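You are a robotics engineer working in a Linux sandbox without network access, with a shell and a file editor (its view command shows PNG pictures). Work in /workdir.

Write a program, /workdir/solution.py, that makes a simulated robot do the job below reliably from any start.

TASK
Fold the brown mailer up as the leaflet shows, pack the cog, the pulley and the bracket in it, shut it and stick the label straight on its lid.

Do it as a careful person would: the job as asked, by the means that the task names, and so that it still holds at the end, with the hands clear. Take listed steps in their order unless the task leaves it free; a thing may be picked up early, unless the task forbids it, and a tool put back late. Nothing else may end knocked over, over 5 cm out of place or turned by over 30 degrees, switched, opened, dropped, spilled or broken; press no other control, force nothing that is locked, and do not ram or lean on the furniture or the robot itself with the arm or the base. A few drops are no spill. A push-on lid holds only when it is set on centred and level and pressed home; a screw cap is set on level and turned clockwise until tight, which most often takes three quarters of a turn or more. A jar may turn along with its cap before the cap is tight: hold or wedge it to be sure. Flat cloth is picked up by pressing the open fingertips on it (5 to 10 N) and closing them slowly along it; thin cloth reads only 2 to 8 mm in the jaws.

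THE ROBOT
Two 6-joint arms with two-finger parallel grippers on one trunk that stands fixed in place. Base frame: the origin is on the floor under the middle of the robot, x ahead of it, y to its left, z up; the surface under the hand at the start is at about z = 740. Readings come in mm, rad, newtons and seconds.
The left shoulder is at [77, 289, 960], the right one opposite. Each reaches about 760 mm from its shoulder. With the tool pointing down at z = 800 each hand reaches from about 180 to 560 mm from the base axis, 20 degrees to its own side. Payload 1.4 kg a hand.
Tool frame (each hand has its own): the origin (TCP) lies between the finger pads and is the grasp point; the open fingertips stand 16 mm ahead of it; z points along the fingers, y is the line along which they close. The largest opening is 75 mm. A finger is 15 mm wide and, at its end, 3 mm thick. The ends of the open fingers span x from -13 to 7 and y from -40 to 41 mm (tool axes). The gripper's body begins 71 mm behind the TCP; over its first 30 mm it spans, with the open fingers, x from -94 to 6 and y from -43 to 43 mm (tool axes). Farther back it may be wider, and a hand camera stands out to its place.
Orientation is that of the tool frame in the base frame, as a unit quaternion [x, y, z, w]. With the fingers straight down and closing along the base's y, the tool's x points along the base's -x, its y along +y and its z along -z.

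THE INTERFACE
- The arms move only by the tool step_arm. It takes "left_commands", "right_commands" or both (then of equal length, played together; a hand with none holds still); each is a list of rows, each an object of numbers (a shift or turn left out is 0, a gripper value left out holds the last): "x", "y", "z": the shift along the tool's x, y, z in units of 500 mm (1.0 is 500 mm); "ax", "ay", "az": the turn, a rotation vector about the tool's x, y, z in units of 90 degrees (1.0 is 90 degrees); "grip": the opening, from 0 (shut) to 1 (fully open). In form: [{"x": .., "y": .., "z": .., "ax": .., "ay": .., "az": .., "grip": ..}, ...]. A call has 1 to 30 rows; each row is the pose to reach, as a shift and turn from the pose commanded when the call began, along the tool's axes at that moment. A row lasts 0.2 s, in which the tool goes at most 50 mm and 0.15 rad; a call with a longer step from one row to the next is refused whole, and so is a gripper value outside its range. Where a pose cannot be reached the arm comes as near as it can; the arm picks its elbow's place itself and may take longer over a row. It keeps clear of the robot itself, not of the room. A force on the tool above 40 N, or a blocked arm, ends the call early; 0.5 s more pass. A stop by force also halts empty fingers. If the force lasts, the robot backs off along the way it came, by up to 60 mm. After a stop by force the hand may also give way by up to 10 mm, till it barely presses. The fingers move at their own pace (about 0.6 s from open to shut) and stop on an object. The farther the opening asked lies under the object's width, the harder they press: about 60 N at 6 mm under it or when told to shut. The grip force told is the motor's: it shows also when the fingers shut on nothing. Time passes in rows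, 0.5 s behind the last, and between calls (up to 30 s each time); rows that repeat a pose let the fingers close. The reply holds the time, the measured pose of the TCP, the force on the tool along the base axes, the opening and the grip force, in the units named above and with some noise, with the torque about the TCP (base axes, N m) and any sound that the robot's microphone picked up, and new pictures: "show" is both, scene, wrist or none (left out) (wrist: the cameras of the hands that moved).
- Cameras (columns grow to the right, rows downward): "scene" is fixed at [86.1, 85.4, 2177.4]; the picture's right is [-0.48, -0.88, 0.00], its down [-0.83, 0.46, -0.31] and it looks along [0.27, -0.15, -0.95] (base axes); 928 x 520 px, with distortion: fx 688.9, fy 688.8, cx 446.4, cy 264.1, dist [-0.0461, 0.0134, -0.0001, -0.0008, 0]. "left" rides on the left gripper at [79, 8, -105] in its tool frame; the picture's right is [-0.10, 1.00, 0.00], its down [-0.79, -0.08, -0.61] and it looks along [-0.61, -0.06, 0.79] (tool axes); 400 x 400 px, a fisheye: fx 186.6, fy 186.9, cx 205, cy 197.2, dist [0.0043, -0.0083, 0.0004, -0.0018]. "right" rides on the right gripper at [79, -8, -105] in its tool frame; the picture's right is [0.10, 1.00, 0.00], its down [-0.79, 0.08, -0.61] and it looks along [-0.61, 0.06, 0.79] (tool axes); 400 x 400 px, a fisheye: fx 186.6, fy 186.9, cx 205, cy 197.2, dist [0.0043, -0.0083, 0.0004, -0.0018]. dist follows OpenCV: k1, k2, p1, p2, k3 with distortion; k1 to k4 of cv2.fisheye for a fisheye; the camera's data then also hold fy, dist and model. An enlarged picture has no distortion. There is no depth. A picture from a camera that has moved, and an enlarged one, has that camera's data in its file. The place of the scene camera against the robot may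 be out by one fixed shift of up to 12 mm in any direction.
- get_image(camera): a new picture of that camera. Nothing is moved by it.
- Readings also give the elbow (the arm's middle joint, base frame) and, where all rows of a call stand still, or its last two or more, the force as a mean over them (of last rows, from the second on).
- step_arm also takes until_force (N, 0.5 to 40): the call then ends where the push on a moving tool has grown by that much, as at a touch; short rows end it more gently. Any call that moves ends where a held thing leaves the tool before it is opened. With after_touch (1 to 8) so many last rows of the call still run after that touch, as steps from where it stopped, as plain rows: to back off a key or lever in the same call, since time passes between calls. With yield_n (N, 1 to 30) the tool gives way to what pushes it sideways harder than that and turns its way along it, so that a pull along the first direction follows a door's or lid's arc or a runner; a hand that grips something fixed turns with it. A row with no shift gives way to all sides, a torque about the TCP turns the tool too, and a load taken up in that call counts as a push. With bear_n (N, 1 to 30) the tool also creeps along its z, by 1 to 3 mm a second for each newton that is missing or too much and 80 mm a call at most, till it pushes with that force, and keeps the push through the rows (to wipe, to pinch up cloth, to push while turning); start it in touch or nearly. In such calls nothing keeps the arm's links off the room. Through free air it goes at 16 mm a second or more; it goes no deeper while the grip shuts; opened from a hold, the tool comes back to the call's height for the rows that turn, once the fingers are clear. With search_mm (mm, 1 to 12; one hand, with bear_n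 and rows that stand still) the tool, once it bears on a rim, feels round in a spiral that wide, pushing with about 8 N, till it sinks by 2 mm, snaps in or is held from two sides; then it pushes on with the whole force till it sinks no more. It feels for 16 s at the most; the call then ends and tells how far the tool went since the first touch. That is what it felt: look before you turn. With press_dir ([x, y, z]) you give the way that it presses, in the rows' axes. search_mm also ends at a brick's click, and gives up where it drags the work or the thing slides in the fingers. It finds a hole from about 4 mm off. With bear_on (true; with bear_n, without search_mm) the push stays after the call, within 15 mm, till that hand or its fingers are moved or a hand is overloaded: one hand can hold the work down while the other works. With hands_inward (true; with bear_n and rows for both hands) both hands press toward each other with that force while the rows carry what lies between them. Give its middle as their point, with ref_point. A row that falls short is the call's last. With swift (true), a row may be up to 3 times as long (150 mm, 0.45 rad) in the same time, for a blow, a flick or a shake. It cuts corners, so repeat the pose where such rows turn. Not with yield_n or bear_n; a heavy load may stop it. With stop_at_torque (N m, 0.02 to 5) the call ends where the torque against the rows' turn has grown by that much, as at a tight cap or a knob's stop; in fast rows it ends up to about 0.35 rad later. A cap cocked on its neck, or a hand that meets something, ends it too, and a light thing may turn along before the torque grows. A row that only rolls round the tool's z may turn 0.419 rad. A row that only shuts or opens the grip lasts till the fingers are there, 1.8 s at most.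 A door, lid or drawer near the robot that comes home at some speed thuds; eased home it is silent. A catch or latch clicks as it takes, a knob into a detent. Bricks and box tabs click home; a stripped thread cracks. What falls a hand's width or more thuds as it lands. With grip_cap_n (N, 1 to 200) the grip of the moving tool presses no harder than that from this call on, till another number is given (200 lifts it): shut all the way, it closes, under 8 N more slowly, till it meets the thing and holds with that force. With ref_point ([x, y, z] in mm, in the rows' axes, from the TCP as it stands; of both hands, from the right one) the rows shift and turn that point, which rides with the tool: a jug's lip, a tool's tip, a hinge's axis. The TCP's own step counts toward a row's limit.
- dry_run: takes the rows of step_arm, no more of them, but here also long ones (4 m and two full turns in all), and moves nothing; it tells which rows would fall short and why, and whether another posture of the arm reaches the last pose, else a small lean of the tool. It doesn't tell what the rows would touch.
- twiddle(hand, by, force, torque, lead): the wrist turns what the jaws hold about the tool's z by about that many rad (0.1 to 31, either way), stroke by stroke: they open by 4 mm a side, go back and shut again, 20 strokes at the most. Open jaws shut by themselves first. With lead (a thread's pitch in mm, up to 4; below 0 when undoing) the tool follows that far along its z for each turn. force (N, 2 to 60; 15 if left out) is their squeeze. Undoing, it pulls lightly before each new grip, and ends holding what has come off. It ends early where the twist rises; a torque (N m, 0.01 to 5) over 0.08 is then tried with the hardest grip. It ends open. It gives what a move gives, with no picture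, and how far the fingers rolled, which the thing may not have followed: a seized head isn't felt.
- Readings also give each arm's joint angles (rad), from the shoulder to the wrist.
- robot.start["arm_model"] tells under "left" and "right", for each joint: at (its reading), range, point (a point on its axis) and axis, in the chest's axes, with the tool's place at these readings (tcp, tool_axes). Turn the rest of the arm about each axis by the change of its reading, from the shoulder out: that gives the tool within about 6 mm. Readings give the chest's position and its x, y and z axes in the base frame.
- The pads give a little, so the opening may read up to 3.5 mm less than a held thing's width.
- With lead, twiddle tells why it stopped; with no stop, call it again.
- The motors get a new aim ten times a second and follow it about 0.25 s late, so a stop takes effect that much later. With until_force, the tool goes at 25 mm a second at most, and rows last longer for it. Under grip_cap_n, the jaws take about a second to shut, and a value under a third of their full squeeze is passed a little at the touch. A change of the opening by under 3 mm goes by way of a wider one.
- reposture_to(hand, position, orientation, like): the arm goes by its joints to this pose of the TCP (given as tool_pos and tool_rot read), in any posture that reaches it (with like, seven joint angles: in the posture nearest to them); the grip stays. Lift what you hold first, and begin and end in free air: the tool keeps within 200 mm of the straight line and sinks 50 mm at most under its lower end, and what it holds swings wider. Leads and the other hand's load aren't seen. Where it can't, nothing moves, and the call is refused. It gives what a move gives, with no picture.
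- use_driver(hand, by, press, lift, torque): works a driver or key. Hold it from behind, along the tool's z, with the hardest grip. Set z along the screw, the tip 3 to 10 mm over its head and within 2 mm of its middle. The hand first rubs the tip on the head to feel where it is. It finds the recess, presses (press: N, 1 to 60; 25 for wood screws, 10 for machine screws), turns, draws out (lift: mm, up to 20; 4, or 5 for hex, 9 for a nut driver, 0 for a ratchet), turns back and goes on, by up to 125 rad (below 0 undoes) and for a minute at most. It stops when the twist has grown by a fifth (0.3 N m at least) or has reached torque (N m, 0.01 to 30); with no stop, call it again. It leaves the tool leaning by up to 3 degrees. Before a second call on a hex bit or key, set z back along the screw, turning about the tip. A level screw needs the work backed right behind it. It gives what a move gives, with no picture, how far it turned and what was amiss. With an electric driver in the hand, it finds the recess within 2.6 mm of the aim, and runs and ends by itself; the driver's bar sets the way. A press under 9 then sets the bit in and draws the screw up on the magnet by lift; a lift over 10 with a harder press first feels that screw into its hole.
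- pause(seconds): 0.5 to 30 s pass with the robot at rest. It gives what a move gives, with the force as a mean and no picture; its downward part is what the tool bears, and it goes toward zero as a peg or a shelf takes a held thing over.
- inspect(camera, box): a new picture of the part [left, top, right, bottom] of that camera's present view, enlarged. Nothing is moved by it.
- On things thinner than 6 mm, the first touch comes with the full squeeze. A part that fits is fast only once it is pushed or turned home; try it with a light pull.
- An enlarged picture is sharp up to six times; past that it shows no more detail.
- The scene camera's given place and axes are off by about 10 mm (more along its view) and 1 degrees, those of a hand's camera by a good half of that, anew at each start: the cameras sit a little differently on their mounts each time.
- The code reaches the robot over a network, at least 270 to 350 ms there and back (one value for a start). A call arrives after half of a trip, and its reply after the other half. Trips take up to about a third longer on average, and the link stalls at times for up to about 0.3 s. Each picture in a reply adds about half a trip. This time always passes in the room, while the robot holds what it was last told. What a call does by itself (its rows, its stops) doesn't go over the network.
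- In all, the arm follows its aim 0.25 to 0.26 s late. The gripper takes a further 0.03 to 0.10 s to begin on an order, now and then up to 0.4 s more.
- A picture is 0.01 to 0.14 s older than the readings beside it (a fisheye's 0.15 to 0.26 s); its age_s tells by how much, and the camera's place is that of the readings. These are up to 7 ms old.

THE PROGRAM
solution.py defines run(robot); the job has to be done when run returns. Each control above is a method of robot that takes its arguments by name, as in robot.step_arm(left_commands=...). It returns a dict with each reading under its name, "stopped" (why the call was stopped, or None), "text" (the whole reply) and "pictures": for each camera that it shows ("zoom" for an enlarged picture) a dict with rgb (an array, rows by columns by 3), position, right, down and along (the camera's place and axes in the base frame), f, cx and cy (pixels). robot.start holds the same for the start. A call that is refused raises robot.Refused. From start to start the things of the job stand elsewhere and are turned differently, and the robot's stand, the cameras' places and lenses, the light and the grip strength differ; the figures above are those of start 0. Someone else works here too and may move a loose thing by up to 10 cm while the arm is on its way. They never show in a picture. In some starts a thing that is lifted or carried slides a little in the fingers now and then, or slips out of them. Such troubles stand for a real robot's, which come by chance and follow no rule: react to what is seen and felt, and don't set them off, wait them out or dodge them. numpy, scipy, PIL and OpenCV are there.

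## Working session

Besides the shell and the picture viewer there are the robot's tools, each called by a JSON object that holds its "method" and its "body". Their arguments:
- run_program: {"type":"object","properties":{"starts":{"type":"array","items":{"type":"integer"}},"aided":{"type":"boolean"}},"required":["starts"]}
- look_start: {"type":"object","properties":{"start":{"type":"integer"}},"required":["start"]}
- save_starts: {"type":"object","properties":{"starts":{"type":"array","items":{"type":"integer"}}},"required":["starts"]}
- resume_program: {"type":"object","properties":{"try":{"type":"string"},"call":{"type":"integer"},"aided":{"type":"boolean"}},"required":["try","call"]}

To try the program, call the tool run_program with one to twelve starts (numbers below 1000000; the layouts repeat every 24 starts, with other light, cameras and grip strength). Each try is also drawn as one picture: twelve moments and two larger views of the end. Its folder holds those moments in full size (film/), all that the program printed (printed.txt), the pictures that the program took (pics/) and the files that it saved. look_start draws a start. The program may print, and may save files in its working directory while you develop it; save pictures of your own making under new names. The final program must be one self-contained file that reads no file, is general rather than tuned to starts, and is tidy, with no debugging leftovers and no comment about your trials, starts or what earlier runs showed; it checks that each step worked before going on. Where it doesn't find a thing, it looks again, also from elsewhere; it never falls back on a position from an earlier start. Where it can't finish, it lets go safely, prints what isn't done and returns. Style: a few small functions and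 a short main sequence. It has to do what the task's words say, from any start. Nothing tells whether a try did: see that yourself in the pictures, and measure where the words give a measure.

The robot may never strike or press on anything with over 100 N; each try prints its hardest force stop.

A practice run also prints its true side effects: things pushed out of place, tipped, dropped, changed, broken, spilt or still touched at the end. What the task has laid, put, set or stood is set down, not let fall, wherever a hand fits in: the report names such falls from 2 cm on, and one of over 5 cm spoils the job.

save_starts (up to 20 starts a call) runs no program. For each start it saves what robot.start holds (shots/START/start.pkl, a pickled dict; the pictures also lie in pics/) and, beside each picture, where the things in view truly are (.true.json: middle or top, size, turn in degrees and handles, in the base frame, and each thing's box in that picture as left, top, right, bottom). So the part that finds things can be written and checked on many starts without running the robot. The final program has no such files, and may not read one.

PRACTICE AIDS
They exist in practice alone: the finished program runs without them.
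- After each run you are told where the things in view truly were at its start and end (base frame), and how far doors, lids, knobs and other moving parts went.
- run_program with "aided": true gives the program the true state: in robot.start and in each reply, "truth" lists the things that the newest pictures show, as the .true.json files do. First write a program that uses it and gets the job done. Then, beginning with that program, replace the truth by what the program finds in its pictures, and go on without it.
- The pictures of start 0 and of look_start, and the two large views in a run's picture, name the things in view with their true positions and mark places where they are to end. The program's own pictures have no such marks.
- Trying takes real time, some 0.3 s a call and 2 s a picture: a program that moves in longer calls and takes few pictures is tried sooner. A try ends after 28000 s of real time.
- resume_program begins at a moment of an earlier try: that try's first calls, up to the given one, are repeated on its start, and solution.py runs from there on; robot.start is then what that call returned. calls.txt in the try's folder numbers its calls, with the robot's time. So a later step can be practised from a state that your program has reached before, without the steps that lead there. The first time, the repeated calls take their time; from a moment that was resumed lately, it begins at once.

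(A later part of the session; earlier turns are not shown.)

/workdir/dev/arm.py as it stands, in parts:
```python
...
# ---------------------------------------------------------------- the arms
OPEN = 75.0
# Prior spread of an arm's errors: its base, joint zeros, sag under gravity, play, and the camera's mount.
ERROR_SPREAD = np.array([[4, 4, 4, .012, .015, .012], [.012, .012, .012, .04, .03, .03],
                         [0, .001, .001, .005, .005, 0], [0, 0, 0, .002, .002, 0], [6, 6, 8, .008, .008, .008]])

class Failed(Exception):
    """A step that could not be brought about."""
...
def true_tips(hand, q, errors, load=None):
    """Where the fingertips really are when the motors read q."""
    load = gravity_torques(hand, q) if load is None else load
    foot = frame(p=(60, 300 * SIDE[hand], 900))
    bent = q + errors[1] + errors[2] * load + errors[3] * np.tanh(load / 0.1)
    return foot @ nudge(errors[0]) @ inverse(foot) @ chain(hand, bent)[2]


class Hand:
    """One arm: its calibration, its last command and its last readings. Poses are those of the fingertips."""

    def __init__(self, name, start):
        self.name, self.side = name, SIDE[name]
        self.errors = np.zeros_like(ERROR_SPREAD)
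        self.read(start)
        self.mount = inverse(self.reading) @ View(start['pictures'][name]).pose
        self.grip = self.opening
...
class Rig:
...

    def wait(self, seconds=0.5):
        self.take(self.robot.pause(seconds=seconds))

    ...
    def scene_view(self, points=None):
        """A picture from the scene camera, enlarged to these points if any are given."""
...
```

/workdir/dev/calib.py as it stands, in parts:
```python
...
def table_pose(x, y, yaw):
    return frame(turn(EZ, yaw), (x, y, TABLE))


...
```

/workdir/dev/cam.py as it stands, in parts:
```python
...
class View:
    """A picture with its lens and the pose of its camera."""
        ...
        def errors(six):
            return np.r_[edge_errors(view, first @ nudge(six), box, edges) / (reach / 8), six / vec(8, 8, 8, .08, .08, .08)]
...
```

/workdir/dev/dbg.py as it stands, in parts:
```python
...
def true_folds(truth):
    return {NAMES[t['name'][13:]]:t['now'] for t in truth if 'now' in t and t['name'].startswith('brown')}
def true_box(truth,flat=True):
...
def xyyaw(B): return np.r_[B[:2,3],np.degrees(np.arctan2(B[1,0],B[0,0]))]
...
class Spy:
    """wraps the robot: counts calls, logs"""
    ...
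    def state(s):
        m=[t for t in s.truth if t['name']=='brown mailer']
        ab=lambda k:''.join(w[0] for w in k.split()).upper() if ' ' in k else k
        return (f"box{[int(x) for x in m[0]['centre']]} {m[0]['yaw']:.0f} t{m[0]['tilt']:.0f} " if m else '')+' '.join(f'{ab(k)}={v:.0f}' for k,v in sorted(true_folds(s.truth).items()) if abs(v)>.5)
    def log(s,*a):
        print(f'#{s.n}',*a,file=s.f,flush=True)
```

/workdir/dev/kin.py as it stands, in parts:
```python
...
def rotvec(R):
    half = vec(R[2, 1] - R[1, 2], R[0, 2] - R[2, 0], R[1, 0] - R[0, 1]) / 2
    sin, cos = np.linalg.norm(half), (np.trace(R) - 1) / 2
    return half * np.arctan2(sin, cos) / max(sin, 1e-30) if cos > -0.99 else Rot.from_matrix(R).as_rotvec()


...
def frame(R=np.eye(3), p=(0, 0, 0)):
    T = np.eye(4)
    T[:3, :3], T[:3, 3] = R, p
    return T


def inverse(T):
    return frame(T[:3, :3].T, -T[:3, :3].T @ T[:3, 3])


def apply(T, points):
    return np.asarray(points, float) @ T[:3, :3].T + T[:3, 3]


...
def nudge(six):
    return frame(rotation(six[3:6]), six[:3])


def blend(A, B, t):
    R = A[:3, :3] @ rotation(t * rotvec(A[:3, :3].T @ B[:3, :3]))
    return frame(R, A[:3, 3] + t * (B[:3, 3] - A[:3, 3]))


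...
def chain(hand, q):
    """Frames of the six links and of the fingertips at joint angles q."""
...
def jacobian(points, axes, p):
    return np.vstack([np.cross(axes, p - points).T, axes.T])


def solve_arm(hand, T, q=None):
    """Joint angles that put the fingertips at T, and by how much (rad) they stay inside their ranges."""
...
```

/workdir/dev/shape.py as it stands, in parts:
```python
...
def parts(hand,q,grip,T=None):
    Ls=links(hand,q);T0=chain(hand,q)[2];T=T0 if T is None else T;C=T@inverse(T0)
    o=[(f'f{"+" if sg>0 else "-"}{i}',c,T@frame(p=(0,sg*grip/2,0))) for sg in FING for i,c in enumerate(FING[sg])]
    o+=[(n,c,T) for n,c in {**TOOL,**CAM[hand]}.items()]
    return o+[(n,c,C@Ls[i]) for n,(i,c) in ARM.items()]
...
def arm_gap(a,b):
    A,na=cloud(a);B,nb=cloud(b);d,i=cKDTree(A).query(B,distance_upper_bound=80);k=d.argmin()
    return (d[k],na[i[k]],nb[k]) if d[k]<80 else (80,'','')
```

```bash
cd /workdir; cat dev/dbg.py dev/shape.py solution.py; cat last.sh tile.py
```

```text
from cam import *
import json,pickle,os,sys
np.set_printoptions(precision=2,suppress=True,linewidth=200)
NAMES={'front wall':'front','back wall':'back','lid':'lid','tuck flap':'tuck'}
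for s in HANDS: NAMES.update({f'{s} front ear':f'{s} front ear',f'{s} back ear':f'{s} back ear',f'{s} outer wall':f'{s} outer',f'{s} wall top':f'{s} top',f'{s} inner wall':f'{s} inner',f'{s} lid wing':f'{s} wing'})
PIV={'front':(0,-51.5),'back':(0,51.5),'lid':(0,119.5),'tuck':(0,219.3)}
for sg,s in ((-1,'left'),(1,'right')): PIV.update({f'{s} front ear':(sg*89.9,-86.3),f'{s} back ear':(sg*89.9,86.3),f'{s} outer':(sg*93.2,0),f'{s} top':(sg*161.3,0),f'{s} inner':(sg*168.1,0),f'{s} wing':(sg*82.1,167.7)})
def true_folds(truth):
    return {NAMES[t['name'][13:]]:t['now'] for t in truth if 'now' in t and t['name'].startswith('brown')}
def true_box(truth,flat=True):
    m=[t for t in truth if t['name']=='brown mailer'][0]
    A=[(0,0)];B=[m['centre'][:2]]
    for t in truth:
        if 'pivot' in t and t['name'].startswith('brown'):
            n=NAMES[t['name'][13:]]
            if flat or PANELS[n][0]=='floor': A.append(PIV[n]);B.append(t['pivot'][:2])
    A=np.pad(np.array(A,float),((0,0),(0,1)));B=np.array(B)
    f=lambda x:frame(turn(EZ,x[2]),(x[0],x[1],TABLE))
    r=least_squares(lambda x:np.r_[(apply(f(x),A)[:,:2]-B).ravel(),x[2]-m['yaw']],[*m['centre'][:2],m['yaw']])
    return f(r.x)
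def xyyaw(B): return np.r_[B[:2,3],np.degrees(np.arctan2(B[1,0],B[0,0]))]
def draw_box(view,box,folds={},s=2,im=None,col=(0,255,255)):
    if im is None: im=cv2.resize(view.rgb[...,::-1].astype(np.uint8),None,fx=s,fy=s,interpolation=cv2.INTER_CUBIC)
    F=panel_frames(folds)
    for n,p in PANELS.items():
        o=p[3]; pts=np.vstack([a+np.linspace(0,1,8)[:,None]*(b-a) for a,b in zip(o,np.roll(o,-1,0))])
        px=view.project(apply(box@F[n],np.c_[pts,np.full(len(pts),CARD/2)]))
        cv2.polylines(im,[np.int32(((px+.5)*s-.5)*16)],True,col,1,cv2.LINE_AA,4)
    return im

class Spy:
    """wraps the robot: counts calls, logs"""
    def __init__(s,robot,n0=0):
        s._r=robot; s.start=robot.start; s.Refused=robot.Refused; s.n=n0; s.last=robot.start; s.truth=robot.start.get('truth',[])
        s.f=open('log.txt','a'); s.full=open('full.txt','a')
    def __getattr__(s,name):
        def call(**kw):
            r=getattr(s._r,name)(**kw); s.n+=1; s.last=r
            if 'truth' in r: s.truth=r['truth']
            s.full.write(f'#{s.n} {name} '+str({k:(len(v) if 'commands' in k else v) for k,v in kw.items()})+'\n'+r['text']+'\n'+s.state()+'\n'); s.full.flush()
            if r.get('stopped'): s.log('STOPPED',r['stopped'])
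            for l in r['text'].split('\n'):
                if 'sound' in l or 'heard' in l: s.log(l)
            return r
        return call
    def state(s):
        m=[t for t in s.truth if t['name']=='brown mailer']
        ab=lambda k:''.join(w[0] for w in k.split()).upper() if ' ' in k else k
        return (f"box{[int(x) for x in m[0]['centre']]} {m[0]['yaw']:.0f} t{m[0]['tilt']:.0f} " if m else '')+' '.join(f'{ab(k)}={v:.0f}' for k,v in sorted(true_folds(s.truth).items()) if abs(v)>.5)
    def log(s,*a):
        print(f'#{s.n}',*a,file=s.f,flush=True)
from dbg import *
from scipy.spatial import ConvexHull, cKDTree
def boxpts(x,y,z): return np.array([(a,b,c) for a in x for b in y for c in z],float)
def cyl(a,b,r,n=12):
    a,b=vec(*a),vec(*b);M=aim(b-a,(.3,.5,.81))
    ring=np.array([M@(r*np.cos(t),r*np.sin(t),0) for t in np.arange(n)*2*np.pi/n]);return np.vstack([a+ring,b+ring])
SEC=[(0,-6,2.8),(-20,-22,7.5),(-50,-48,19),(-63,-92,26),(-75,-92,26)]
def links(hand,q):
    s=SIDE[hand];y=300*s
    joints = (((60, y, 919), -s * EZ), ((80, y, 960), EY), ((80, y, 1224), EY),((325, y, 1284), EY), ((325, y, 1210), s * EX), ((325, y, 1175), s * EZ))
    T=np.eye(4);o=[]
    for (p,a),an in zip(joints,np.degrees(q-Q_REST)):
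        T=T@about(vec(*p),a,an);o.append(T@frame(p=(0,y,0)))
    return o
class Cv:
    def __init__(s,pts,step=8):
        h=ConvexHull(pts);s.v=pts;s.tri=h.simplices;s.n=h.equations[:,:3];s.eq=np.unique(h.equations.round(5),axis=0)
        P=[]
        for t in pts[h.simplices]:
            n=int(max(np.linalg.norm(t-np.roll(t,1,0),axis=1))/step)+1
            P+=[(i*t[0]+j*t[1]+(n-i-j)*t[2])/n for i in range(n+1) for j in range(n+1-i)]
        P=np.array(P);_,i=np.unique(np.round(P/(step*.7)),axis=0,return_index=True);s.p=np.vstack([P[i],pts])
FING={sg:[Cv(np.vstack([boxpts((a[1],6),(0,sg*a[2]),(a[0],)),boxpts((b[1],6),(0,sg*b[2]),(b[0],))]),4 if a[0]==0 else 7) for a,b in zip(SEC,SEC[1:])] for sg in (-1,1)}
TOOL={'body':Cv(boxpts((-94,6),(-45,45),(-95,-75))),'motor':Cv(cyl((-44,0,-95),(-44,0,-212),29))}
CAM={h:{'cam':Cv(boxpts((73,97),(8*SIDE[h]-11,8*SIDE[h]+11),(-140,-116))),'stalk':Cv(cyl((-15,0,-130),(80,8*SIDE[h],-130),5,4))} for h in HANDS}
ARM={'j5':(3,Cv(cyl((345,0,1210),(400,0,1210),30))),'l4':(3,Cv(np.vstack([cyl((325,-32,1284),(325,32,1284),30),boxpts((365,390),(-25,25),(1235,))]))),
     'fore':(2,Cv(np.vstack([cyl((120,0,1284),(300,0,1284),28)]),14)),'elbow':(2,Cv(np.vstack([cyl((80,-45,1224),(80,45,1224),35),cyl((125,-35,1280),(125,35,1280),30)]),14)),'upper':(1,Cv(cyl((80,0,960),(80,0,1224),35),20))}
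def parts(hand,q,grip,T=None):
    Ls=links(hand,q);T0=chain(hand,q)[2];T=T0 if T is None else T;C=T@inverse(T0)
    o=[(f'f{"+" if sg>0 else "-"}{i}',c,T@frame(p=(0,sg*grip/2,0))) for sg in FING for i,c in enumerate(FING[sg])]
    o+=[(n,c,T) for n,c in {**TOOL,**CAM[hand]}.items()]
    return o+[(n,c,C@Ls[i]) for n,(i,c) in ARM.items()]
def cloud(ps): return np.vstack([apply(T,c.p) for n,c,T in ps]),np.concatenate([[n]*len(c.p) for n,c,T in ps])
def arm_gap(a,b):
    A,na=cloud(a);B,nb=cloud(b);d,i=cKDTree(A).query(B,distance_upper_bound=80);k=d.argmin()
    return (d[k],na[i[k]],nb[k]) if d[k]<80 else (80,'','')
import sys; sys.path.insert(0,'/workdir/dev')
from shape import *
from calib import *
import traceback
def run(robot):
    S=Spy(robot,301)
    try: go(S)
    except Exception: S.log(traceback.format_exc()[-900:])
def go(S):
    rig=Rig.__new__(Rig);rig.robot=S
    rig.hands,rig.scene,B,G=pickle.load(open('/workdir/runs/011_start14/state.pkl','rb'));L,R=rig.left,rig.right=rig.hands
    def P(p,z=-EZ,x=-EY): return B@frame(aim(z,x),p)
    def rep(tag,h,o=(0,0,0)): S.log(tag,'goal',apply(inverse(B)@h.goal,o).round(1),'is',apply(inverse(B)@h.pose,o).round(1),'F',(h.force@B[:3,:3]).round(1),S.state())
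    rig.move(L,P((-80,35,40)));rig.move(R,P((150,-60,100),x=EX),0)
    K=[]
    for h,p,x in ((L,(-80,0),-EY),(R,(270,-20),EX)):
        rig.move(h,P((*p,30),x=x))
        for d in ((0,0,-15),(0,0,-30),(0,0,-45),(12,0,-45),(-12,0,-45),(0,12,-45),(0,-12,-45),(0,0,-30),(0,0,-15)):
            rig.move(h,P(vec(*p,0)+vec(*d)*(2 if h is R else 1,2 if h is R else 1,1),x=x),speed=50);rig.wait()
            K.append((h.name,h.command_q,h.q,h.force,S.last[h.name+'_ft_torque']))
        rig.move(h,P((*p,60),x=x))
    pickle.dump(K,open('K.pkl','wb'))
    rig.scene_view();B=G@true_box(S.truth)
    z=(0,-.35,-.94)
    rig.move(L,(P((-40,75,30),x=-EX),75));rig.move(L,P((-40,40,10),x=-EX));rig.move(L,P((-40,40,-45),x=-EX),speed=40);rep('L',L)
    def front(a,r,tilt=10,z=0):
        a=np.radians(a);t=np.radians(tilt)
        return P((35,-51.5-r*np.cos(a),r*np.sin(a)+z),(0,np.sin(t),-np.cos(t)),EX)
    rig.move(R,front(30,100))
    rig.scene_view(apply(B,[(-100,-120,0),(100,-50,0),(-100,-50,0),(100,-120,0)]))
    B=G@true_box(S.truth)
    rig.move(R,front(10,80),front(0,76));rig.move(R,front(0,55,z=-1),speed=40);rep('push',R)
    for a in (10,20,30,40):
        rig.move(R,front(a,58),speed=40);rep(f'a{a}',R)
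    rig.move(R,front(40,90),front(10,90));rep('free',R)
    rig.move(L,P((-40,40,30),x=-EX),P((-150,0,30),x=-EY));rig.move(L,P((-150,0,-35),x=-EY),speed=50)
    rig.move(R,front(3,75,35),front(3,55,35));rep('under',R)
    for top in (30,60,90,90,110,130):
        rig.move(R,*[front(a,55,35) for a in range(10 if top==30 else top-30,top+1,10)],speed=60);rig.wait();rep(f'top {top}',R)
        if top==90: rig.wait(5);rep('held',R)
        rig.move(R,*[front(a,55,35) for a in range(top,max(top-80,3)-1,-9)],speed=60);rep(f'back',R)
        rig.wait(5);S.log(S.state())
    rig.wait(30);S.log(S.state())
    pickle.dump((rig.hands,rig.scene,B,G),open('state.pkl','wb'))
#!/bin/bash
cat $(ls -d /workdir/runs/* | tail -1)/log.txt
import sys,cv2,numpy as np,glob
def tile(files,out,cols=2,w=928):
    ims=[]
    for f in files:
        im=cv2.imread(f) if isinstance(f,str) else f
        im=cv2.resize(im,(w,int(im.shape[0]*w/im.shape[1])),interpolation=cv2.INTER_AREA)
        if isinstance(f,str): cv2.putText(im,f.split('/')[-1],(4,16),0,0.55,(0,255,255),1,cv2.LINE_AA)
        ims.append(im)
    rows=[]
    for i in range(0,len(ims),cols):
        r=ims[i:i+cols]; h=max(m.shape[0] for m in r)
        r=[np.pad(m,((0,h-m.shape[0]),(0,0),(0,0))) for m in r]
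        while len(r)<cols: r.append(np.zeros((h,w,3),np.uint8))
        rows.append(np.hstack(r))
    cv2.imwrite(out,np.vstack(rows))
if __name__=='__main__':
    tile(sys.argv[4:],sys.argv[1],int(sys.argv[2]),int(sys.argv[3]))
```

View /workdir/v/leaflet.png

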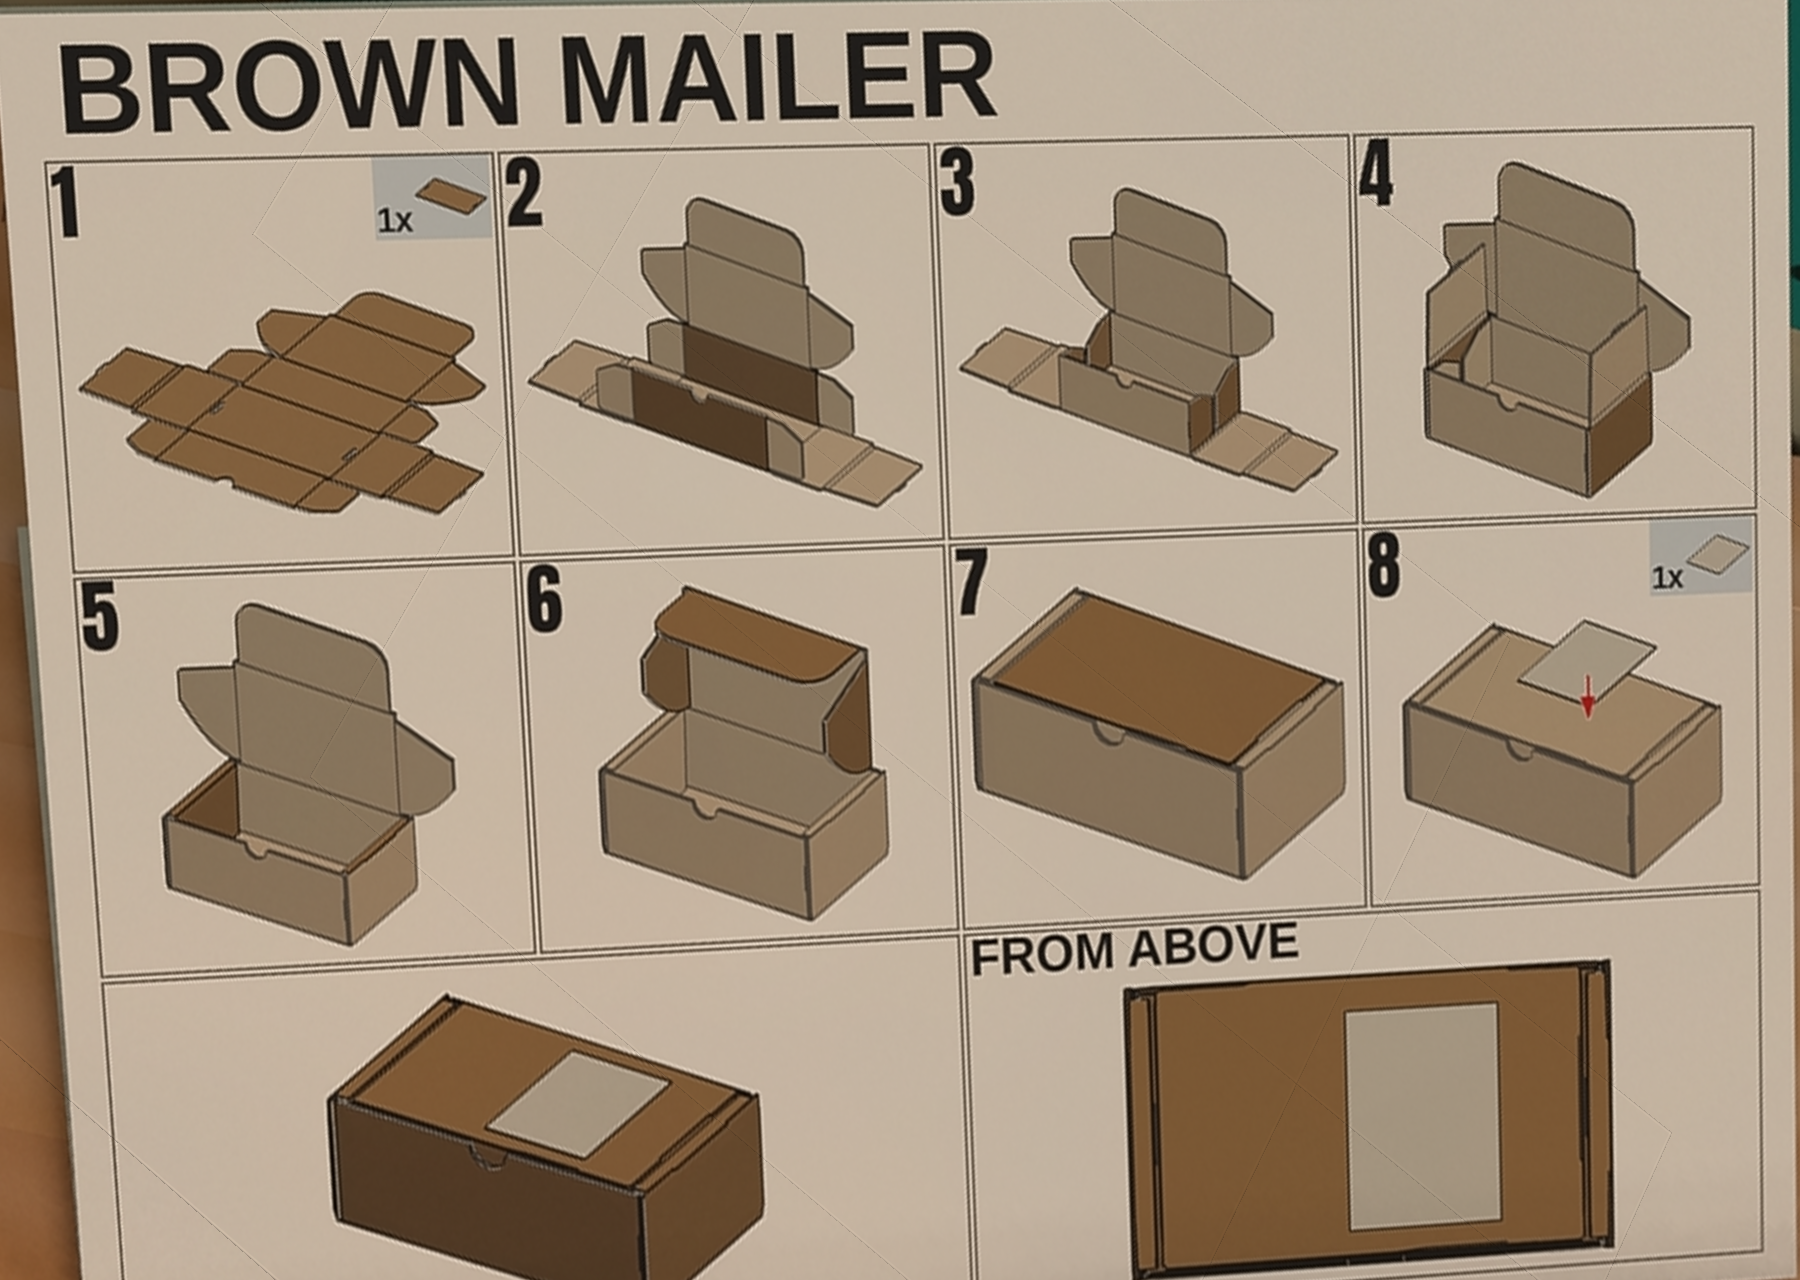

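```bash
cd /workdir; cat > t13.py <<'E'
import sys; sys.path.insert(0,'dev')
from shape import *
from calib import *
K=pickle.load(open('runs/012_start14/K.pkl','rb'))
np.set_printoptions(precision=3)
for n,cq,q,F,M in K:
    p,a,T=chain(n,q);J=jacobian(p,a,apply(T,-TIP));J[:3]/=1000
    print(n[0],(cq-q).round(3),(-J.T@np.r_[F,M]).round(2),F)
E
python t13.py; tail -40 runs/012_start14/full.txt | cut -c1-300; cat runs/011_start14/calls.txt | sed -n '1,5p;295,305p'
```

```text
l [ 0.004  0.034  0.008 -0.037  0.006  0.006] [ 0.02  2.23  0.4  -0.86  0.07  0.05] [-1.84  1.35  7.06]
l [ 0.004  0.065  0.013 -0.072  0.006  0.006] [ 0.04  4.65  1.56 -1.12  0.18  0.04] [-1.51  1.2  13.39]
l [ 0.003  0.094  0.022 -0.116  0.004  0.006] [ 0.24  6.51  2.02 -1.73  0.17  0.04] [-2.44  2.34 19.01]
l [ 0.018  0.091  0.023 -0.126 -0.015  0.02 ] [ 0.96  6.8   2.25 -1.69 -0.21  0.16] [-1.04  3.68 19.51]
l [-0.008  0.087  0.035 -0.119  0.027 -0.009] [-0.37  7.08  2.92 -1.21  0.51 -0.07] [-1.12 -0.35 19.38]
l [ 0.007  0.089  0.014 -0.144  0.026  0.009] [ 0.18  6.33  1.83 -1.84  0.2   0.04] [-2.74  2.37 18.4 ]
l [ 0.012  0.091  0.039 -0.096  0.012  0.013] [ 0.68  7.53  3.49 -0.91  0.05  0.09] [ 1.23  1.43 20.24]
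l [ 0.006  0.067  0.008 -0.068  0.012  0.008] [ 0.25  4.4   1.36 -1.14  0.07  0.03] [-1.61  1.82 12.84]
l [ 0.005  0.035  0.006 -0.033  0.012  0.007] [ 0.19  2.45  0.92 -0.51  0.05  0.01] [-0.24  0.74  6.92]
r [-0.004  0.053  0.012 -0.067 -0.002 -0.008] [-0.46  3.24  0.95 -1.17 -0.08 -0.16] [-3.16  1.42 19.71]
r [ 0.002  0.002 -0.001  0.009  0.002  0.001] [-0.1   0.45  0.11 -0.21 -0.02  0.01] [-0.44  0.19  2.9 ]
r [-0.    -0.001  0.001 -0.     0.    -0.   ] [-0.03  0.56  0.28 -0.17 -0.06 -0.02] [-0.01  0.2   3.24]
r [-0.     0.    -0.     0.018 -0.    -0.001] [-0.04  0.26  0.06 -0.16  0.03 -0.04] [-0.25  0.26  1.89]
r [ 0.006  0.005 -0.005  0.042  0.013  0.006] [-0.28  0.93  0.9   0.09  0.01  0.01] [0.83 1.65 3.67]
r [-0.001 -0.002  0.001  0.037 -0.007  0.001] [-0.03  0.14  0.01 -0.12  0.01 -0.01] [-0.11  0.15  1.06]
r [-0.    -0.002  0.     0.033  0.007 -0.001] [ 0.01  0.1  -0.11 -0.19 -0.06 -0.03] [-0.36 -0.1   1.22]
r [ 0.001 -0.009  0.002  0.031  0.004  0.   ] [-0.08  1.07  0.74 -0.12 -0.09 -0.02] [0.55 0.69 5.27]
r [-0.012  0.041  0.008 -0.122 -0.018 -0.022] [-0.63  4.23  1.01 -2.03 -0.2  -0.26] [-4.1   2.34 28.14]
left_gripper_force: 0.0
left_joint angles: [0.394, 0.859, 0.0, 1.522, 0.799, 1.534, 0.166]
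left_elbow: [263.0, 215.1, 1132.0]
right_tool_pos: [324.6, -61.2, 824.6]
right_tool_rot: [-0.59, 0.753, -0.227, 0.184]
right_ft_force: [0.0, 0.8, 0.5]
right_mean force: [0.25, 0.47, -0.07]
right_ft_torque: [-0.02, 0.03, -0.01]
right_opening: 0.0
right_gripper_force: 0.1
right_joint angles: [1.023, 0.483, 0.0, 2.007, 0.442, 2.131, -0.367]
right_elbow: [134.2, -178.2, 1194.0]
chest position: [-0.4, 0.1, 960.0]
chest axes: [[1.0, 0.0, 0.0003], [0.0, 1.0, 0.0001], [-0.0003, -0.0001, 1.0]]
stops so far: 7, the hardest at 54 N
box[369, -6, 741] -104 t0 
#386 pause {'seconds': 30}
time: 454.5
left_tool_pos: [405.1, 141.7, 758.3]
left_tool_rot: [0.114, 0.993, -0.012, -0.024]
left_ft_force: [-1.7, -0.5, 17.7]
left_mean force: [-1.94, -0.08, 18.33]
left_ft_torque: [0.34, -0.1, -0.02]
left_opening: 75.0
left_gripper_force: 0.0
left_joint angles: [0.394, 0.86, 0.0, 1.52, 0.799, 1.534, 0.166]
left_elbow: [263.0, 215.1, 1132.0]
right_tool_pos: [324.3, -61.4, 824.6]
right_tool_rot: [-0.59, 0.753, -0.228, 0.183]
right_ft_force: [0.2, 1.0, -0.2]
right_mean force: [0.22, 0.31, -0.12]
right_ft_torque: [0.0, -0.02, 0.02]
right_opening: 0.0
right_gripper_force: 0.2
right_joint angles: [1.025, 0.482, 0.0, 2.009, 0.442, 2.131, -0.367]
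right_elbow: [134.2, -178.2, 1194.0]
chest position: [-0.4, 0.1, 960.0]
chest axes: [[1.0, 0.0, 0.0003], [0.0, 1.0, 0.0001], [-0.0003, -0.0001, 1.0]]
stops so far: 7, the hardest at 54 N
box[369, -6, 741] -104 t0 
1 1.0 s reposture_to
2 2.5 s reposture_to
3 2.8 s dry_run
4 3.1 s dry_run
5 3.5 s dry_run
295 243.4 s step_arm
296 244.7 s step_arm
297 246.0 s step_arm
298 247.3 s step_arm
299 248.5 s step_arm
300 248.8 s get_image
301 251.0 s step_arm
```

```bash
cd /workdir; grep -B2 -A6 -m2 "would meet" runs/012_start14/full.txt | cut -c1-600; grep -m2 -A3 -i "commanded pose" runs/012_start14/full.txt | cut -c1-700
```

```text
right_joint angles: [1.094, 0.461, 0.0, 1.981, 0.644, 1.719, -0.244]
right_elbow: [123.0, -177.8, 1196.0]
right hand out of reach, approached as far as the arm can: row 8 (row 8: the arm would meet the other arm; short by 7.0 mm and 0.0 rad)
right joints allow a turn about the tool's z of: [0.0, -0.524]
chest position: [-0.4, 0.2, 960.0]
chest axes: [[1.0, 0.0, 0.0003], [0.0, 1.0, 0.0], [-0.0003, 0.0, 1.0]]
stops so far: 7, the hardest at 54 N
box[369, -6, 741] -104 t0 
#349 inspect {'camera': 'scene', 'box': [391, 339, 503, 401]}
--
right_joint angles: [0.986, 0.531, 0.0, 1.941, 0.606, 1.707, -0.354]
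right_elbow: [145.1, -172.1, 1188.0]
right hand out of reach, approached as far as the arm can: row 1 (row 1: the arm would meet the other arm; short by 12.0 mm and 0.0 rad)
right joints allow a turn about the tool's z of: [0.175, -1.745]
chest position: [-0.4, 0.2, 960.0]
chest axes: [[1.0, 0.0, 0.0003], [0.0, 1.0, 0.0], [-0.0003, 0.0, 1.0]]
stops so far: 7, the hardest at 54 N
box[369, -6, 741] -104 t0 
#357 step_arm {'left_commands': 16}
stopped in row 2 (right hand): the force on the tool passed its limit at 42 N (the readings are from after the stop); the commanded pose is now the measured one
box[369, -6, 742] -104 t0 
#328 pause {'seconds': 0.5}
time: 289.7
--
stopped in row 4 (right hand): the force on the tool passed its limit at 44 N (the readings are from after the stop); the commanded pose is now the measured one
box[369, -6, 742] -104 t0 
#330 pause {'seconds': 0.5}
time: 292.6
```

```bash
cd /workdir; python - <<'E'
s=open('dev/arm.py').read()
a=s.index('class Hand:');b=s.index('    def wait(self')
new='''class Step(NamedTuple):
    """A point of a path: the fingertips' pose, the jaws' opening and the push (N, base axes). None keeps the last."""
    pose: np.ndarray = None
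    grip: float = None
    push: np.ndarray = None


FREE = np.zeros(3)


class Hand:
    """One arm: its calibration, its last command and its last readings. Poses are those of the fingertips."""

    def __init__(self, name, start):
        self.name, self.side = name, SIDE[name]
        self.errors = np.zeros_like(ERROR_SPREAD)
        self.friction = FRICTION
        self.read(start)
        self.mount = inverse(self.reading) @ View(start['pictures'][name]).pose
        self.grip = self.opening
        self.anchor()

    def read(self, reply):
        def get(key):
            return reply[f'{self.name}_{key}']
        self.reading = frame(Rot.from_quat(get('tool_rot')).as_matrix(), get('tool_pos')) @ frame(p=TIP)
        self.q = solve_arm(self.name, self.reading, np.delete(get('joint angles'), 2))[0]
        self.opening = get('opening')
        self.force = np.array(reply.get(f'{self.name}_mean force', get('ft_force')))

    def anchor(self, q=None):
        self.goal_q = self.command_q = self.q if q is None else q
        self.push, self.lead = FREE, np.zeros(6)

    @property
    def pose(self):
        return true_tips(self.name, self.q, self.errors)

    @property
    def goal(self):
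        return true_tips(self.name, self.goal_q, self.errors)

    @property
    def camera(self):
        return self.pose @ self.mount @ nudge(self.errors[4])

    def joints(self, T, q=None):
        """The motor angles at which the fingertips really are at T, and their margin to the joints' ends."""
        if q is None:
            q = solve_arm(self.name, T)[0]
        for _ in range(2):
            q, margin = solve_arm(self.name, chain(self.name, q)[2] @ inverse(true_tips(self.name, q, self.errors)) @ T, q)
        return q, margin

    def margin(self, *poses):
        return min(self.joints(T)[1] for T in poses)

    def plan(self, path, speed):
        """One (motor angles, opening, push) a row along a path of steps, at this speed (mm a second)."""
        rows, now, q = [], Step(self.goal, self.grip, self.push), self.goal_q
        for to in path:
            to = Step(*(a if b is None else b for a, b in zip(now, to if isinstance(to, Step) else Step(to))))
            angle = np.linalg.norm(rotvec(now.pose[:3, :3].T @ to.pose[:3, :3]))
            length = np.linalg.norm(to.pose[:3, 3] - now.pose[:3, 3]) + 2 * np.linalg.norm(to.push - now.push)
            n = int(max(max(length, 80 * angle) / (0.2 * speed), angle / 0.12, abs(to.grip - now.grip) / min(25, 0.2 * speed))) + 1
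            for t in np.arange(1, n + 1) / n:
                q, margin = self.joints(blend(now.pose, to.pose, t), q)
                if margin < -0.02:
                    raise Failed(f'the {self.name} arm cannot reach {np.round(to.pose[:3, 3])} {q.round(2)}')
                rows.append(np.r_[q, now.grip + t * (to.grip - now.grip), now.push + t * (to.push - now.push)])
            now = to
        return rows

    def advance(self, row):
        """Take up a planned row. The command runs ahead of it by the joints' friction and by their give under the push."""
        q, self.grip, self.push = row[:6], row[6], row[7:]
        self.lead = np.clip(self.lead + 3 * (q - self.goal_q), -self.friction, self.friction)
        points, axes, tips = chain(self.name, q)
        give = self.push @ jacobian(points, axes, tips[:3, 3])[:3] / 1000 / STIFFNESS
        self.goal_q, self.command_q = q, np.clip(q + self.lead + give, Q_LOW + 0.005, Q_HIGH - 0.005)

    def commands(self, rows):
        def tcp():
            return chain(self.name, self.command_q)[2] @ frame(p=-TIP)
        origin, commands = inverse(tcp()), []
        for row in rows:
            jaws = {} if row[6] == self.grip else {'grip': float(np.clip(row[6] / OPEN, 0, 1))}
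            self.advance(row)
            T = origin @ tcp()
            values = [*T[:3, 3] / 500, *rotvec(T[:3, :3]) / (np.pi / 2)]
            commands.append(dict(zip(('x', 'y', 'z', 'ax', 'ay', 'az'), map(float, values)), **jaws))
        return commands


class Rig:
    """The robot with both hands and the scene camera, in the frame of the table."""

    def __init__(self, robot):
        self.robot = robot
        self.left, self.right = self.hands = [Hand(name, robot.start) for name in HANDS]
        self.scene = View(robot.start['pictures']['scene'])

    def take(self, reply):
        for hand in self.hands:
            hand.read(reply)
        return reply

    def move(self, hand, *path, **options):
        return self.move_both({hand: path}, **options)

    def move_both(self, paths, speed=150, **options):
        """Follow one path for each hand, all ending together. Tells whether they were followed to the end."""
        plans = {hand: hand.plan(path, speed) for hand, path in paths.items()}
        n = max(map(len, plans.values()))
        plans = {hand: [plan[((i + 1) * len(plan) - 1) // n] for i in range(n)] for hand, plan in plans.items()}
        for first in range(0, n, 30):
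            rows = {f'{hand.name}_commands': hand.commands(plan[first:first + 30]) for hand, plan in plans.items()}
            reply = self.take(self.robot.step_arm(**rows, **options))
            halted = [hand for hand in plans if reply['stopped'] or f'{hand.name} hand out of reach' in reply['text']]
            for hand in halted:
                hand.anchor()
            if halted:
                return False
        return True

    def jump(self, hand, T):
        """Go through free air by the joints."""
        q = hand.joints(T)[0]
        tcp = chain(hand.name, q)[2] @ frame(p=-TIP)
        self.take(self.robot.reposture_to(hand=hand.name, position=tcp[:3, 3].tolist(),
                                          orientation=Rot.from_matrix(tcp[:3, :3]).as_quat().tolist(),
                                          like=np.insert(q, 2, 0).tolist()))
        hand.anchor(q)

'''
s=s[:a]+new+s[b:]
s=s.replace("from cam import *\n","from cam import *\nfrom typing import NamedTuple\n").replace("OPEN = 75.0\n","OPEN = 75.0\nSTIFFNESS = vec(80, 80, 80, 10, 10, 10)             # N m a radian\nFRICTION = vec(.004, .007, .004, .004, .004, .004)  # rad by which a joint trails its command\n")
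open('dev/arm.py','w').write(s)
d=open('dev/dbg.py').read()
d=d.replace("if 'sound' in l or 'heard' in l: s.log(l)","if 'sound' in l or 'heard' in l or 'out of reach' in l: s.log(l.replace('out of reach, approached as far as the arm can','OOR'))")
open('dev/dbg.py','w').write(d)
E
cat > dev/exp.py <<'E'
from shape import *
from calib import *
import traceback
def restore(S,path):
    rig=Rig.__new__(Rig);rig.robot=S
    rig.hands,rig.scene,B,G=pickle.load(open(path,'rb'));rig.left,rig.right=rig.hands
    for h in rig.hands:
        if not hasattr(h,'goal_q'): h.friction=FRICTION;h.anchor(h.command_q)
    return rig,B,G
def store(rig,B,G): pickle.dump((rig.hands,rig.scene,B,G),open(f'state{rig.robot.n}.pkl','wb'));rig.robot.log('stored')
def runner(go,n0):
    def run(robot):
        S=Spy(robot,n0)
        try: go(S)
        except Exception: S.log(traceback.format_exc()[-700:])
    return run
def gap(rig):
    g=arm_gap(*[parts(h.name,h.q,h.opening) for h in rig.hands]);return f'gap {g[0]:.0f} {g[1]}/{g[2]}'
E
cat > solution.py <<'E'
import sys; sys.path.insert(0,'/workdir/dev')
from exp import *
def go(S):
    rig,B,G=restore(S,'/workdir/runs/011_start14/state.pkl');L,R=rig.hands
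    def P(p,z=-EZ,x=-EY): return B@frame(aim(z,x),p)
    def F(*f): return B[:3,:3]@vec(*f)
    def rep(tag,h): S.log(tag,'goal',(inverse(B)@h.goal)[:3,3].round(0),'is',(inverse(B)@h.pose)[:3,3].round(0),'F',(h.force@B[:3,:3]).round(0),gap(rig),S.state())
    rig.move(L,P((-80,35,40)));rig.move(R,P((150,-60,100),x=EX),Step(grip=0))
    rig.scene_view(apply(B,[(-100,-120,0),(100,-50,0),(-100,-50,0),(100,-120,0)]))
    B=G@true_box(S.truth)
    zl=(.4,0,-1)
    rig.move(L,Step(P((-75,20,30),zl,-EX),50),P((-75,20,3),zl,-EX));rig.move(L,Step(push=F(0,0,-16)),speed=60);rep('L',L)
    def front(a,r,tilt=10,z=0):
        a=np.radians(a);t=np.radians(tilt)
        return P((45,-51.5-r*np.cos(a),r*np.sin(a)+z),(-.2,np.sin(t),-np.cos(t)),EX)
    rig.move(R,front(30,100));rep('R',R)
    rig.move(R,front(10,80),front(0,76));rep('R',R);rig.move(R,front(0,70,z=0),Step(push=F(0,4,0)),speed=40);rep('push',R)
    for a in (10,20,30,40):
        rig.move(R,Step(front(a,70),push=F(0,4*np.cos(np.radians(a)),-4*np.sin(np.radians(a))*.7)),speed=40);rep(f'a{a}',R)
    rig.move(R,Step(front(40,70),push=FREE),front(40,90),front(10,90));rep('free',R)
    store(rig,B,G)
    rig.move(R,front(3,75,35),front(3,55,35));rep('under',R)
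    for top in (30,60,90,90,110):
        rig.move(R,*[front(a,55,35) for a in range(10 if top==30 else top-30,top+1,10)],speed=60);rig.wait();rep(f'top {top}',R)
        if top==90: rig.wait(5);rep('held',R)
        rig.move(R,*[front(a,55,35) for a in range(top,max(top-80,3)-1,-9)],speed=60);S.log(S.state())
        rig.wait(5);S.log(S.state())
    rig.wait(30);S.log(S.state())
    store(rig,B,G)
run=runner(go,301)
E
```

```text
(no output)
```

{"method": "resume_program", "body": {"try": "011_start14", "call": 301, "aided": true}}

```text
start 14: the program ran to its end; ended at 374 s after 37 calls; force stops 0; side effects: post box is still touched; picture: runs/013_start14/film.png
truly, at the start (base frame, mm): brown mailer middle [342.0, 29.0, 741.0], turned -108.0 degrees; cog middle [511.0, 156.0, 748.0], turned -55.0 degrees; brown mailer inside top [346.0, 28.0, 743.0], turned -108.0 degrees; pulley middle [432.0, 298.0, 748.0], turned 138.0 degrees; bracket middle [541.0, 264.0, 748.0], turned -125.0 degrees; label middle [510.0, -414.0, 815.0], turned -96.0 degrees; brown mailer right outer wall middle [302.0, -92.0, 741.0], turned to -0.0 degrees (shut 90.0, open 0.0); brown mailer right wall top middle [290.0, -127.0, 741.0], turned to -0.0 degrees (shut 90.0, open 0.0); brown mailer right inner wall middle [279.0, -162.0, 741.0], turned to -0.0 degrees (shut 90.0, open 0.0); brown mailer right back ear middle [387.0, -104.0, 741.0], turned to 0.0 degrees (shut 90.0, open 0.0); brown mailer right front ear middle [227.0, -51.0, 741.0], turned to -0.0 degrees (shut 90.0, open 0.0); brown mailer back wall middle [424.0, 2.0, 741.0], turned to -0.0 degrees (shut 90.0, open 0.0); brown mailer right lid wing middle [469.0, -126.0, 741.0],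 turned to 0.0 degrees (shut 90.0, open 0.0); brown mailer front wall middle [262.0, 56.0, 741.0], turned to 0.0 degrees (shut 90.0, open 0.0); brown mailer lid middle [503.0, -24.0, 741.0], turned to -0.0 degrees (shut 90.0, open 0.0); brown mailer left back ear middle [458.0, 110.0, 741.0], turned to 0.0 degrees (shut 90.0, open 0.0)
truly, at the end (base frame, mm): brown mailer middle [370.0, -6.0, 741.0], turned -104.0 degrees; cog middle [511.0, 156.0, 748.0], turned -55.0 degrees; brown mailer inside top [373.0, -7.0, 743.0], turned -104.0 degrees; pulley middle [432.0, 298.0, 748.0], turned 138.0 degrees; bracket middle [541.0, 264.0, 748.0], turned -125.0 degrees; label middle [510.0, -414.0, 815.0], turned -96.0 degrees; brown mailer left outer wall middle [401.0, 118.0, 742.0], turned to 0.1 degrees (shut 90.0, open 0.0); brown mailer front wall middle [287.0, 15.0, 742.0], turned to 0.9 degrees (shut 90.0, open 0.0); brown mailer left back ear middle [479.0, 83.0, 742.0], turned to 0.1 degrees (shut 90.0, open 0.0); brown mailer right front ear middle [260.0, -94.0, 742.0], turned to -0.0 degrees (shut 90.0, open 0.0); brown mailer left wall top middle [410.0, 154.0, 742.0], turned to -0.0 degrees (shut 90.0, open 0.0); brown mailer back wall middle [453.0, -27.0, 741.0], turned to 0.0 degrees (shut 90.0, open 0.0); brown mailer left front ear middle [316.0, 124.0, 742.0], turned to 0.0 degrees (shut 90.0, open 0.0); brown mailer left inner wall middle [419.0, 189.0, 742.0], turned to -0.0 degrees (shut 90.0, open 0.0); brown mailer right outer wall middle [338.0, -129.0, 742.0], turned to -0.0 degrees (shut 90.0, open 0.0); brown mailer left lid wing middle [560.0, 56.0, 742.0], turned to 0.1 degrees (shut 90.0, open 0.0)
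truly, parts that move: brown mailer right outer wall turns from 90 (shut) to 0 (open) degrees: -0 at the start, -0 to -0 on the way, -0 at the end; brown mailer right wall top turns from 90 (shut) to 0 (open) degrees: -0 at the start, -0 to -0 on the way, 0 at the end; brown mailer right inner wall turns from 90 (shut) to 0 (open) degrees: -0 at the start, -0 to -0 on the way, 0 at the end; brown mailer right back ear turns from 90 (shut) to 0 (open) degrees: 0 at the start, 0 to 0 on the way, 0 at the end; brown mailer right front ear turns from 90 (shut) to 0 (open) degrees: -0 at the start, -0 to -0 on the way, -0 at the end; brown mailer back wall turns from 90 (shut) to 0 (open) degrees: -0 at the start, -0 to -0 on the way, 0 at the end; brown mailer right lid wing turns from 90 (shut) to 0 (open) degrees: 0 at the start, 0 to 0 on the way, 0 at the end; brown mailer front wall turns from 90 (shut) to 0 (open) degrees: 0 at the start, 0 to 1.1 on the way, 0.9 at the end
```

```bash
cd /workdir; ./last.sh
```

```text
#306 L goal [-75.  20.   3.] is [-77.  19.   2.] F [-0. -2. 17.] gap 80 / box[369, -6, 741] -104 t0 
#307 R goal [  45. -138.   50.] is [  47. -140.   48.] F [-3.  0. -1.] gap 80 / box[369, -6, 741] -104 t0 
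#308 R goal [  45. -128.   -0.] is [  46. -127.   -0.] F [-1.  0.  1.] gap 67 f-2/body box[369, -6, 741] -104 t0 
#309 push goal [  45. -121.    0.] is [  45. -119.   -0.] F [-0. -4.  1.] gap 59 f-2/body box[369, -6, 741] -104 t0 
#310 a10 goal [  45. -120.   12.] is [  44. -105.   15.] F [ 0. -1. -1.] gap 49 f-3/body box[369, -6, 741] -104 t0 front=1
#311 a20 goal [  45. -117.   24.] is [  44. -100.   26.] F [-0. -1. -1.] gap 47 f-3/body box[369, -6, 741] -104 t0 front=1
#312 a30 goal [  45. -112.   35.] is [ 45. -97.  36.] F [ 1. -1. -1.] gap 47 f-3/body box[369, -6, 741] -104 t0 front=1
#313 a40 goal [  45. -105.   45.] is [ 45. -91.  45.] F [-1. -1. -0.] gap 45 body/body box[369, -6, 741] -104 t0 front=1
#314 free goal [  45. -140.   16.] is [  46. -139.   14.] F [0. 0. 1.] gap 79 f-3/body box[369, -6, 741] -104 t0 front=1
#314 stored
#315 right hand OOR: row 2 (row 2: the arm would meet the robot's body; short by 4.0 mm and 0.122 rad)
#315 under goal [  46. -137.   11.] is [  46. -137.   11.] F [-1.  1.  1.] gap 80 / box[369, -6, 741] -104 t0 front=1
#316 right hand OOR: row 2 (row 2: the arm would meet the robot's body; short by 4.0 mm and 0.052 rad)
#317 top 30 goal [  47. -121.    9.] is [  47. -121.    9.] F [-0.  1.  1.] gap 80 / box[369, -6, 741] -104 t0 front=1
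#318 right hand OOR: row 4 (row 4: the arm would meet the robot's body; short by 4.0 mm and 0.0 rad)
#318 box[369, -6, 741] -104 t0 front=1
#319 box[369, -6, 741] -104 t0 front=1
#321 top 60 goal [ 45. -79.  48.] is [ 47. -79.  45.] F [-0. -0. -0.] gap 69 f-3/f-2 box[369, -6, 741] -104 t0 front=1
#322 right hand OOR: row 6 (row 6: the arm would meet the robot's body; short by 9.0 mm and 0.0 rad)
#322 box[369, -6, 741] -104 t0 front=1
#323 box[369, -6, 741] -104 t0 front=1
#325 top 90 goal [ 45. -51.  55.] is [ 47. -51.  53.] F [-0. -0. -1.] gap 44 f-3/f-2 box[369, -6, 741] -104 t0 front=1
#326 held goal [ 45. -51.  55.] is [ 47. -51.  53.] F [-0. -0. -0.] gap 44 f-3/f-2 box[369, -6, 741] -104 t0 front=1
#327 right hand OOR: row 9 (row 9: the arm would meet the robot's body; short by 5.0 mm and 0.0 rad)
#327 box[369, -6, 741] -104 t0 front=1
#328 box[369, -6, 741] -104 t0 front=1
#330 top 90 goal [ 45. -51.  55.] is [ 46. -52.  54.] F [-0.  0. -1.] gap 46 f-3/f-2 box[369, -6, 741] -104 t0 front=1
#331 held goal [ 45. -51.  55.] is [ 46. -52.  54.] F [-0. -0. -0.] gap 45 f-3/f-2 box[369, -6, 741] -104 t0 front=1
#332 right hand OOR: row 9 (row 9: the arm would meet the robot's body; short by 6.0 mm and 0.0 rad)
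#332 box[369, -6, 741] -104 t0 front=1
#333 box[369, -6, 741] -104 t0 front=1
#335 top 110 goal [ 45. -33.  52.] is [ 46. -32.  50.] F [ 0. -0.  0.] gap 26 f-3/f-2 box[370, -6, 741] -104 t0 front=1
#336 box[370, -6, 741] -104 t0 front=1
#337 box[370, -6, 741] -104 t0 front=1
#338 box[370, -6, 741] -104 t0 front=1
#338 stored
```

```bash
cd /workdir; cat > solution.py <<'E'
import sys; sys.path.insert(0,'/workdir/dev')
from exp import *
def go(S):
    rig,B,G=restore(S,'/workdir/runs/011_start14/state.pkl');L,R=rig.hands
    def P(p,z=-EZ,x=-EY): return B@frame(aim(z,x),p)
    def F(*f): return B[:3,:3]@vec(*f)
    def rep(tag,h,o=(0,0,0)): S.log(tag,'goal',apply(inverse(B)@h.goal,o).round(0),'is',apply(inverse(B)@h.pose,o).round(0),'F',(h.force@B[:3,:3]).round(1),gap(rig)[:7],S.state())
    def look(): rig.scene_view(apply(B,[(-100,-120,0),(100,-50,0),(-100,-50,0),(100,-120,0)]));return G@true_box(S.truth,False)
    rig.move(L,P((-80,35,40)));rig.move(R,P((150,-60,100),x=EX))
    B=look()
    # drag with both hands
    zl=(.3,0,-1);zr=(-.3,0,-1)
    rig.move_both({L:[P((-110,0,30),zl),P((-110,0,3),zl,)],R:[P((110,0,30),zr),P((110,0,3),zr)]}) if 0 else None
    rig.move_both({L:[Step(P((-110,0,40),zl),0),P((-110,0,3),zl,)],R:[Step(P((110,0,40),zr),0),P((110,0,3),zr)]})
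    rig.move_both({h:[Step(push=F(0,0,-6))] for h in (L,R)})
    B=table_pose(400,-20,-100)
    rig.move_both({L:[P((-110,0,3),zl)],R:[P((110,0,3),zr)]},speed=50);rep('dragL',L);rep('dragR',R)
    rig.move_both({L:[Step(push=FREE),P((-110,0,60),zl)],R:[Step(push=FREE),P((110,0,60),zr)]})
    B=look();S.log(xyyaw(B))
    rig.move(L,Step(P((-70,20,30),zl,-EX),50),P((-70,20,3),zl,-EX));rig.move(L,Step(push=F(0,0,-26)),speed=60);rep('L',L)
    o=vec(0,37.5,0)
    def front(a,r,tilt=10,z=0,o=o):
        a=np.radians(a);t=np.radians(tilt)
        return P((30,-51.5-r*np.cos(a),r*np.sin(a)+z),(-.1,np.sin(t),-np.cos(t)),EX)@frame(p=-o)
    rig.move(R,Step(front(30,100),75))
    rig.move(R,front(10,80),front(0,76));rig.move(R,front(0,68,z=0));store(rig,B,G)
    for f in (4,7):
        rig.move(R,Step(push=F(0,f,0)),speed=40);rep('push',R,o)
        for a in (5,10,20):
            rig.move(R,Step(front(a,68),push=F(0,f*np.cos(np.radians(a)),-f*np.sin(np.radians(a))*.7)),speed=40);rep(f'a{a}',R,o)
        rig.move(R,Step(push=FREE),front(30,90),front(10,90));look();rep('free',R,o)
        if true_folds(S.truth)['front']>4: break
        rig.move(R,front(10,80),front(0,76));rig.move(R,front(0,68,z=0))
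    store(rig,B,G)
run=runner(go,301)
E
```

```text
(no output)
```

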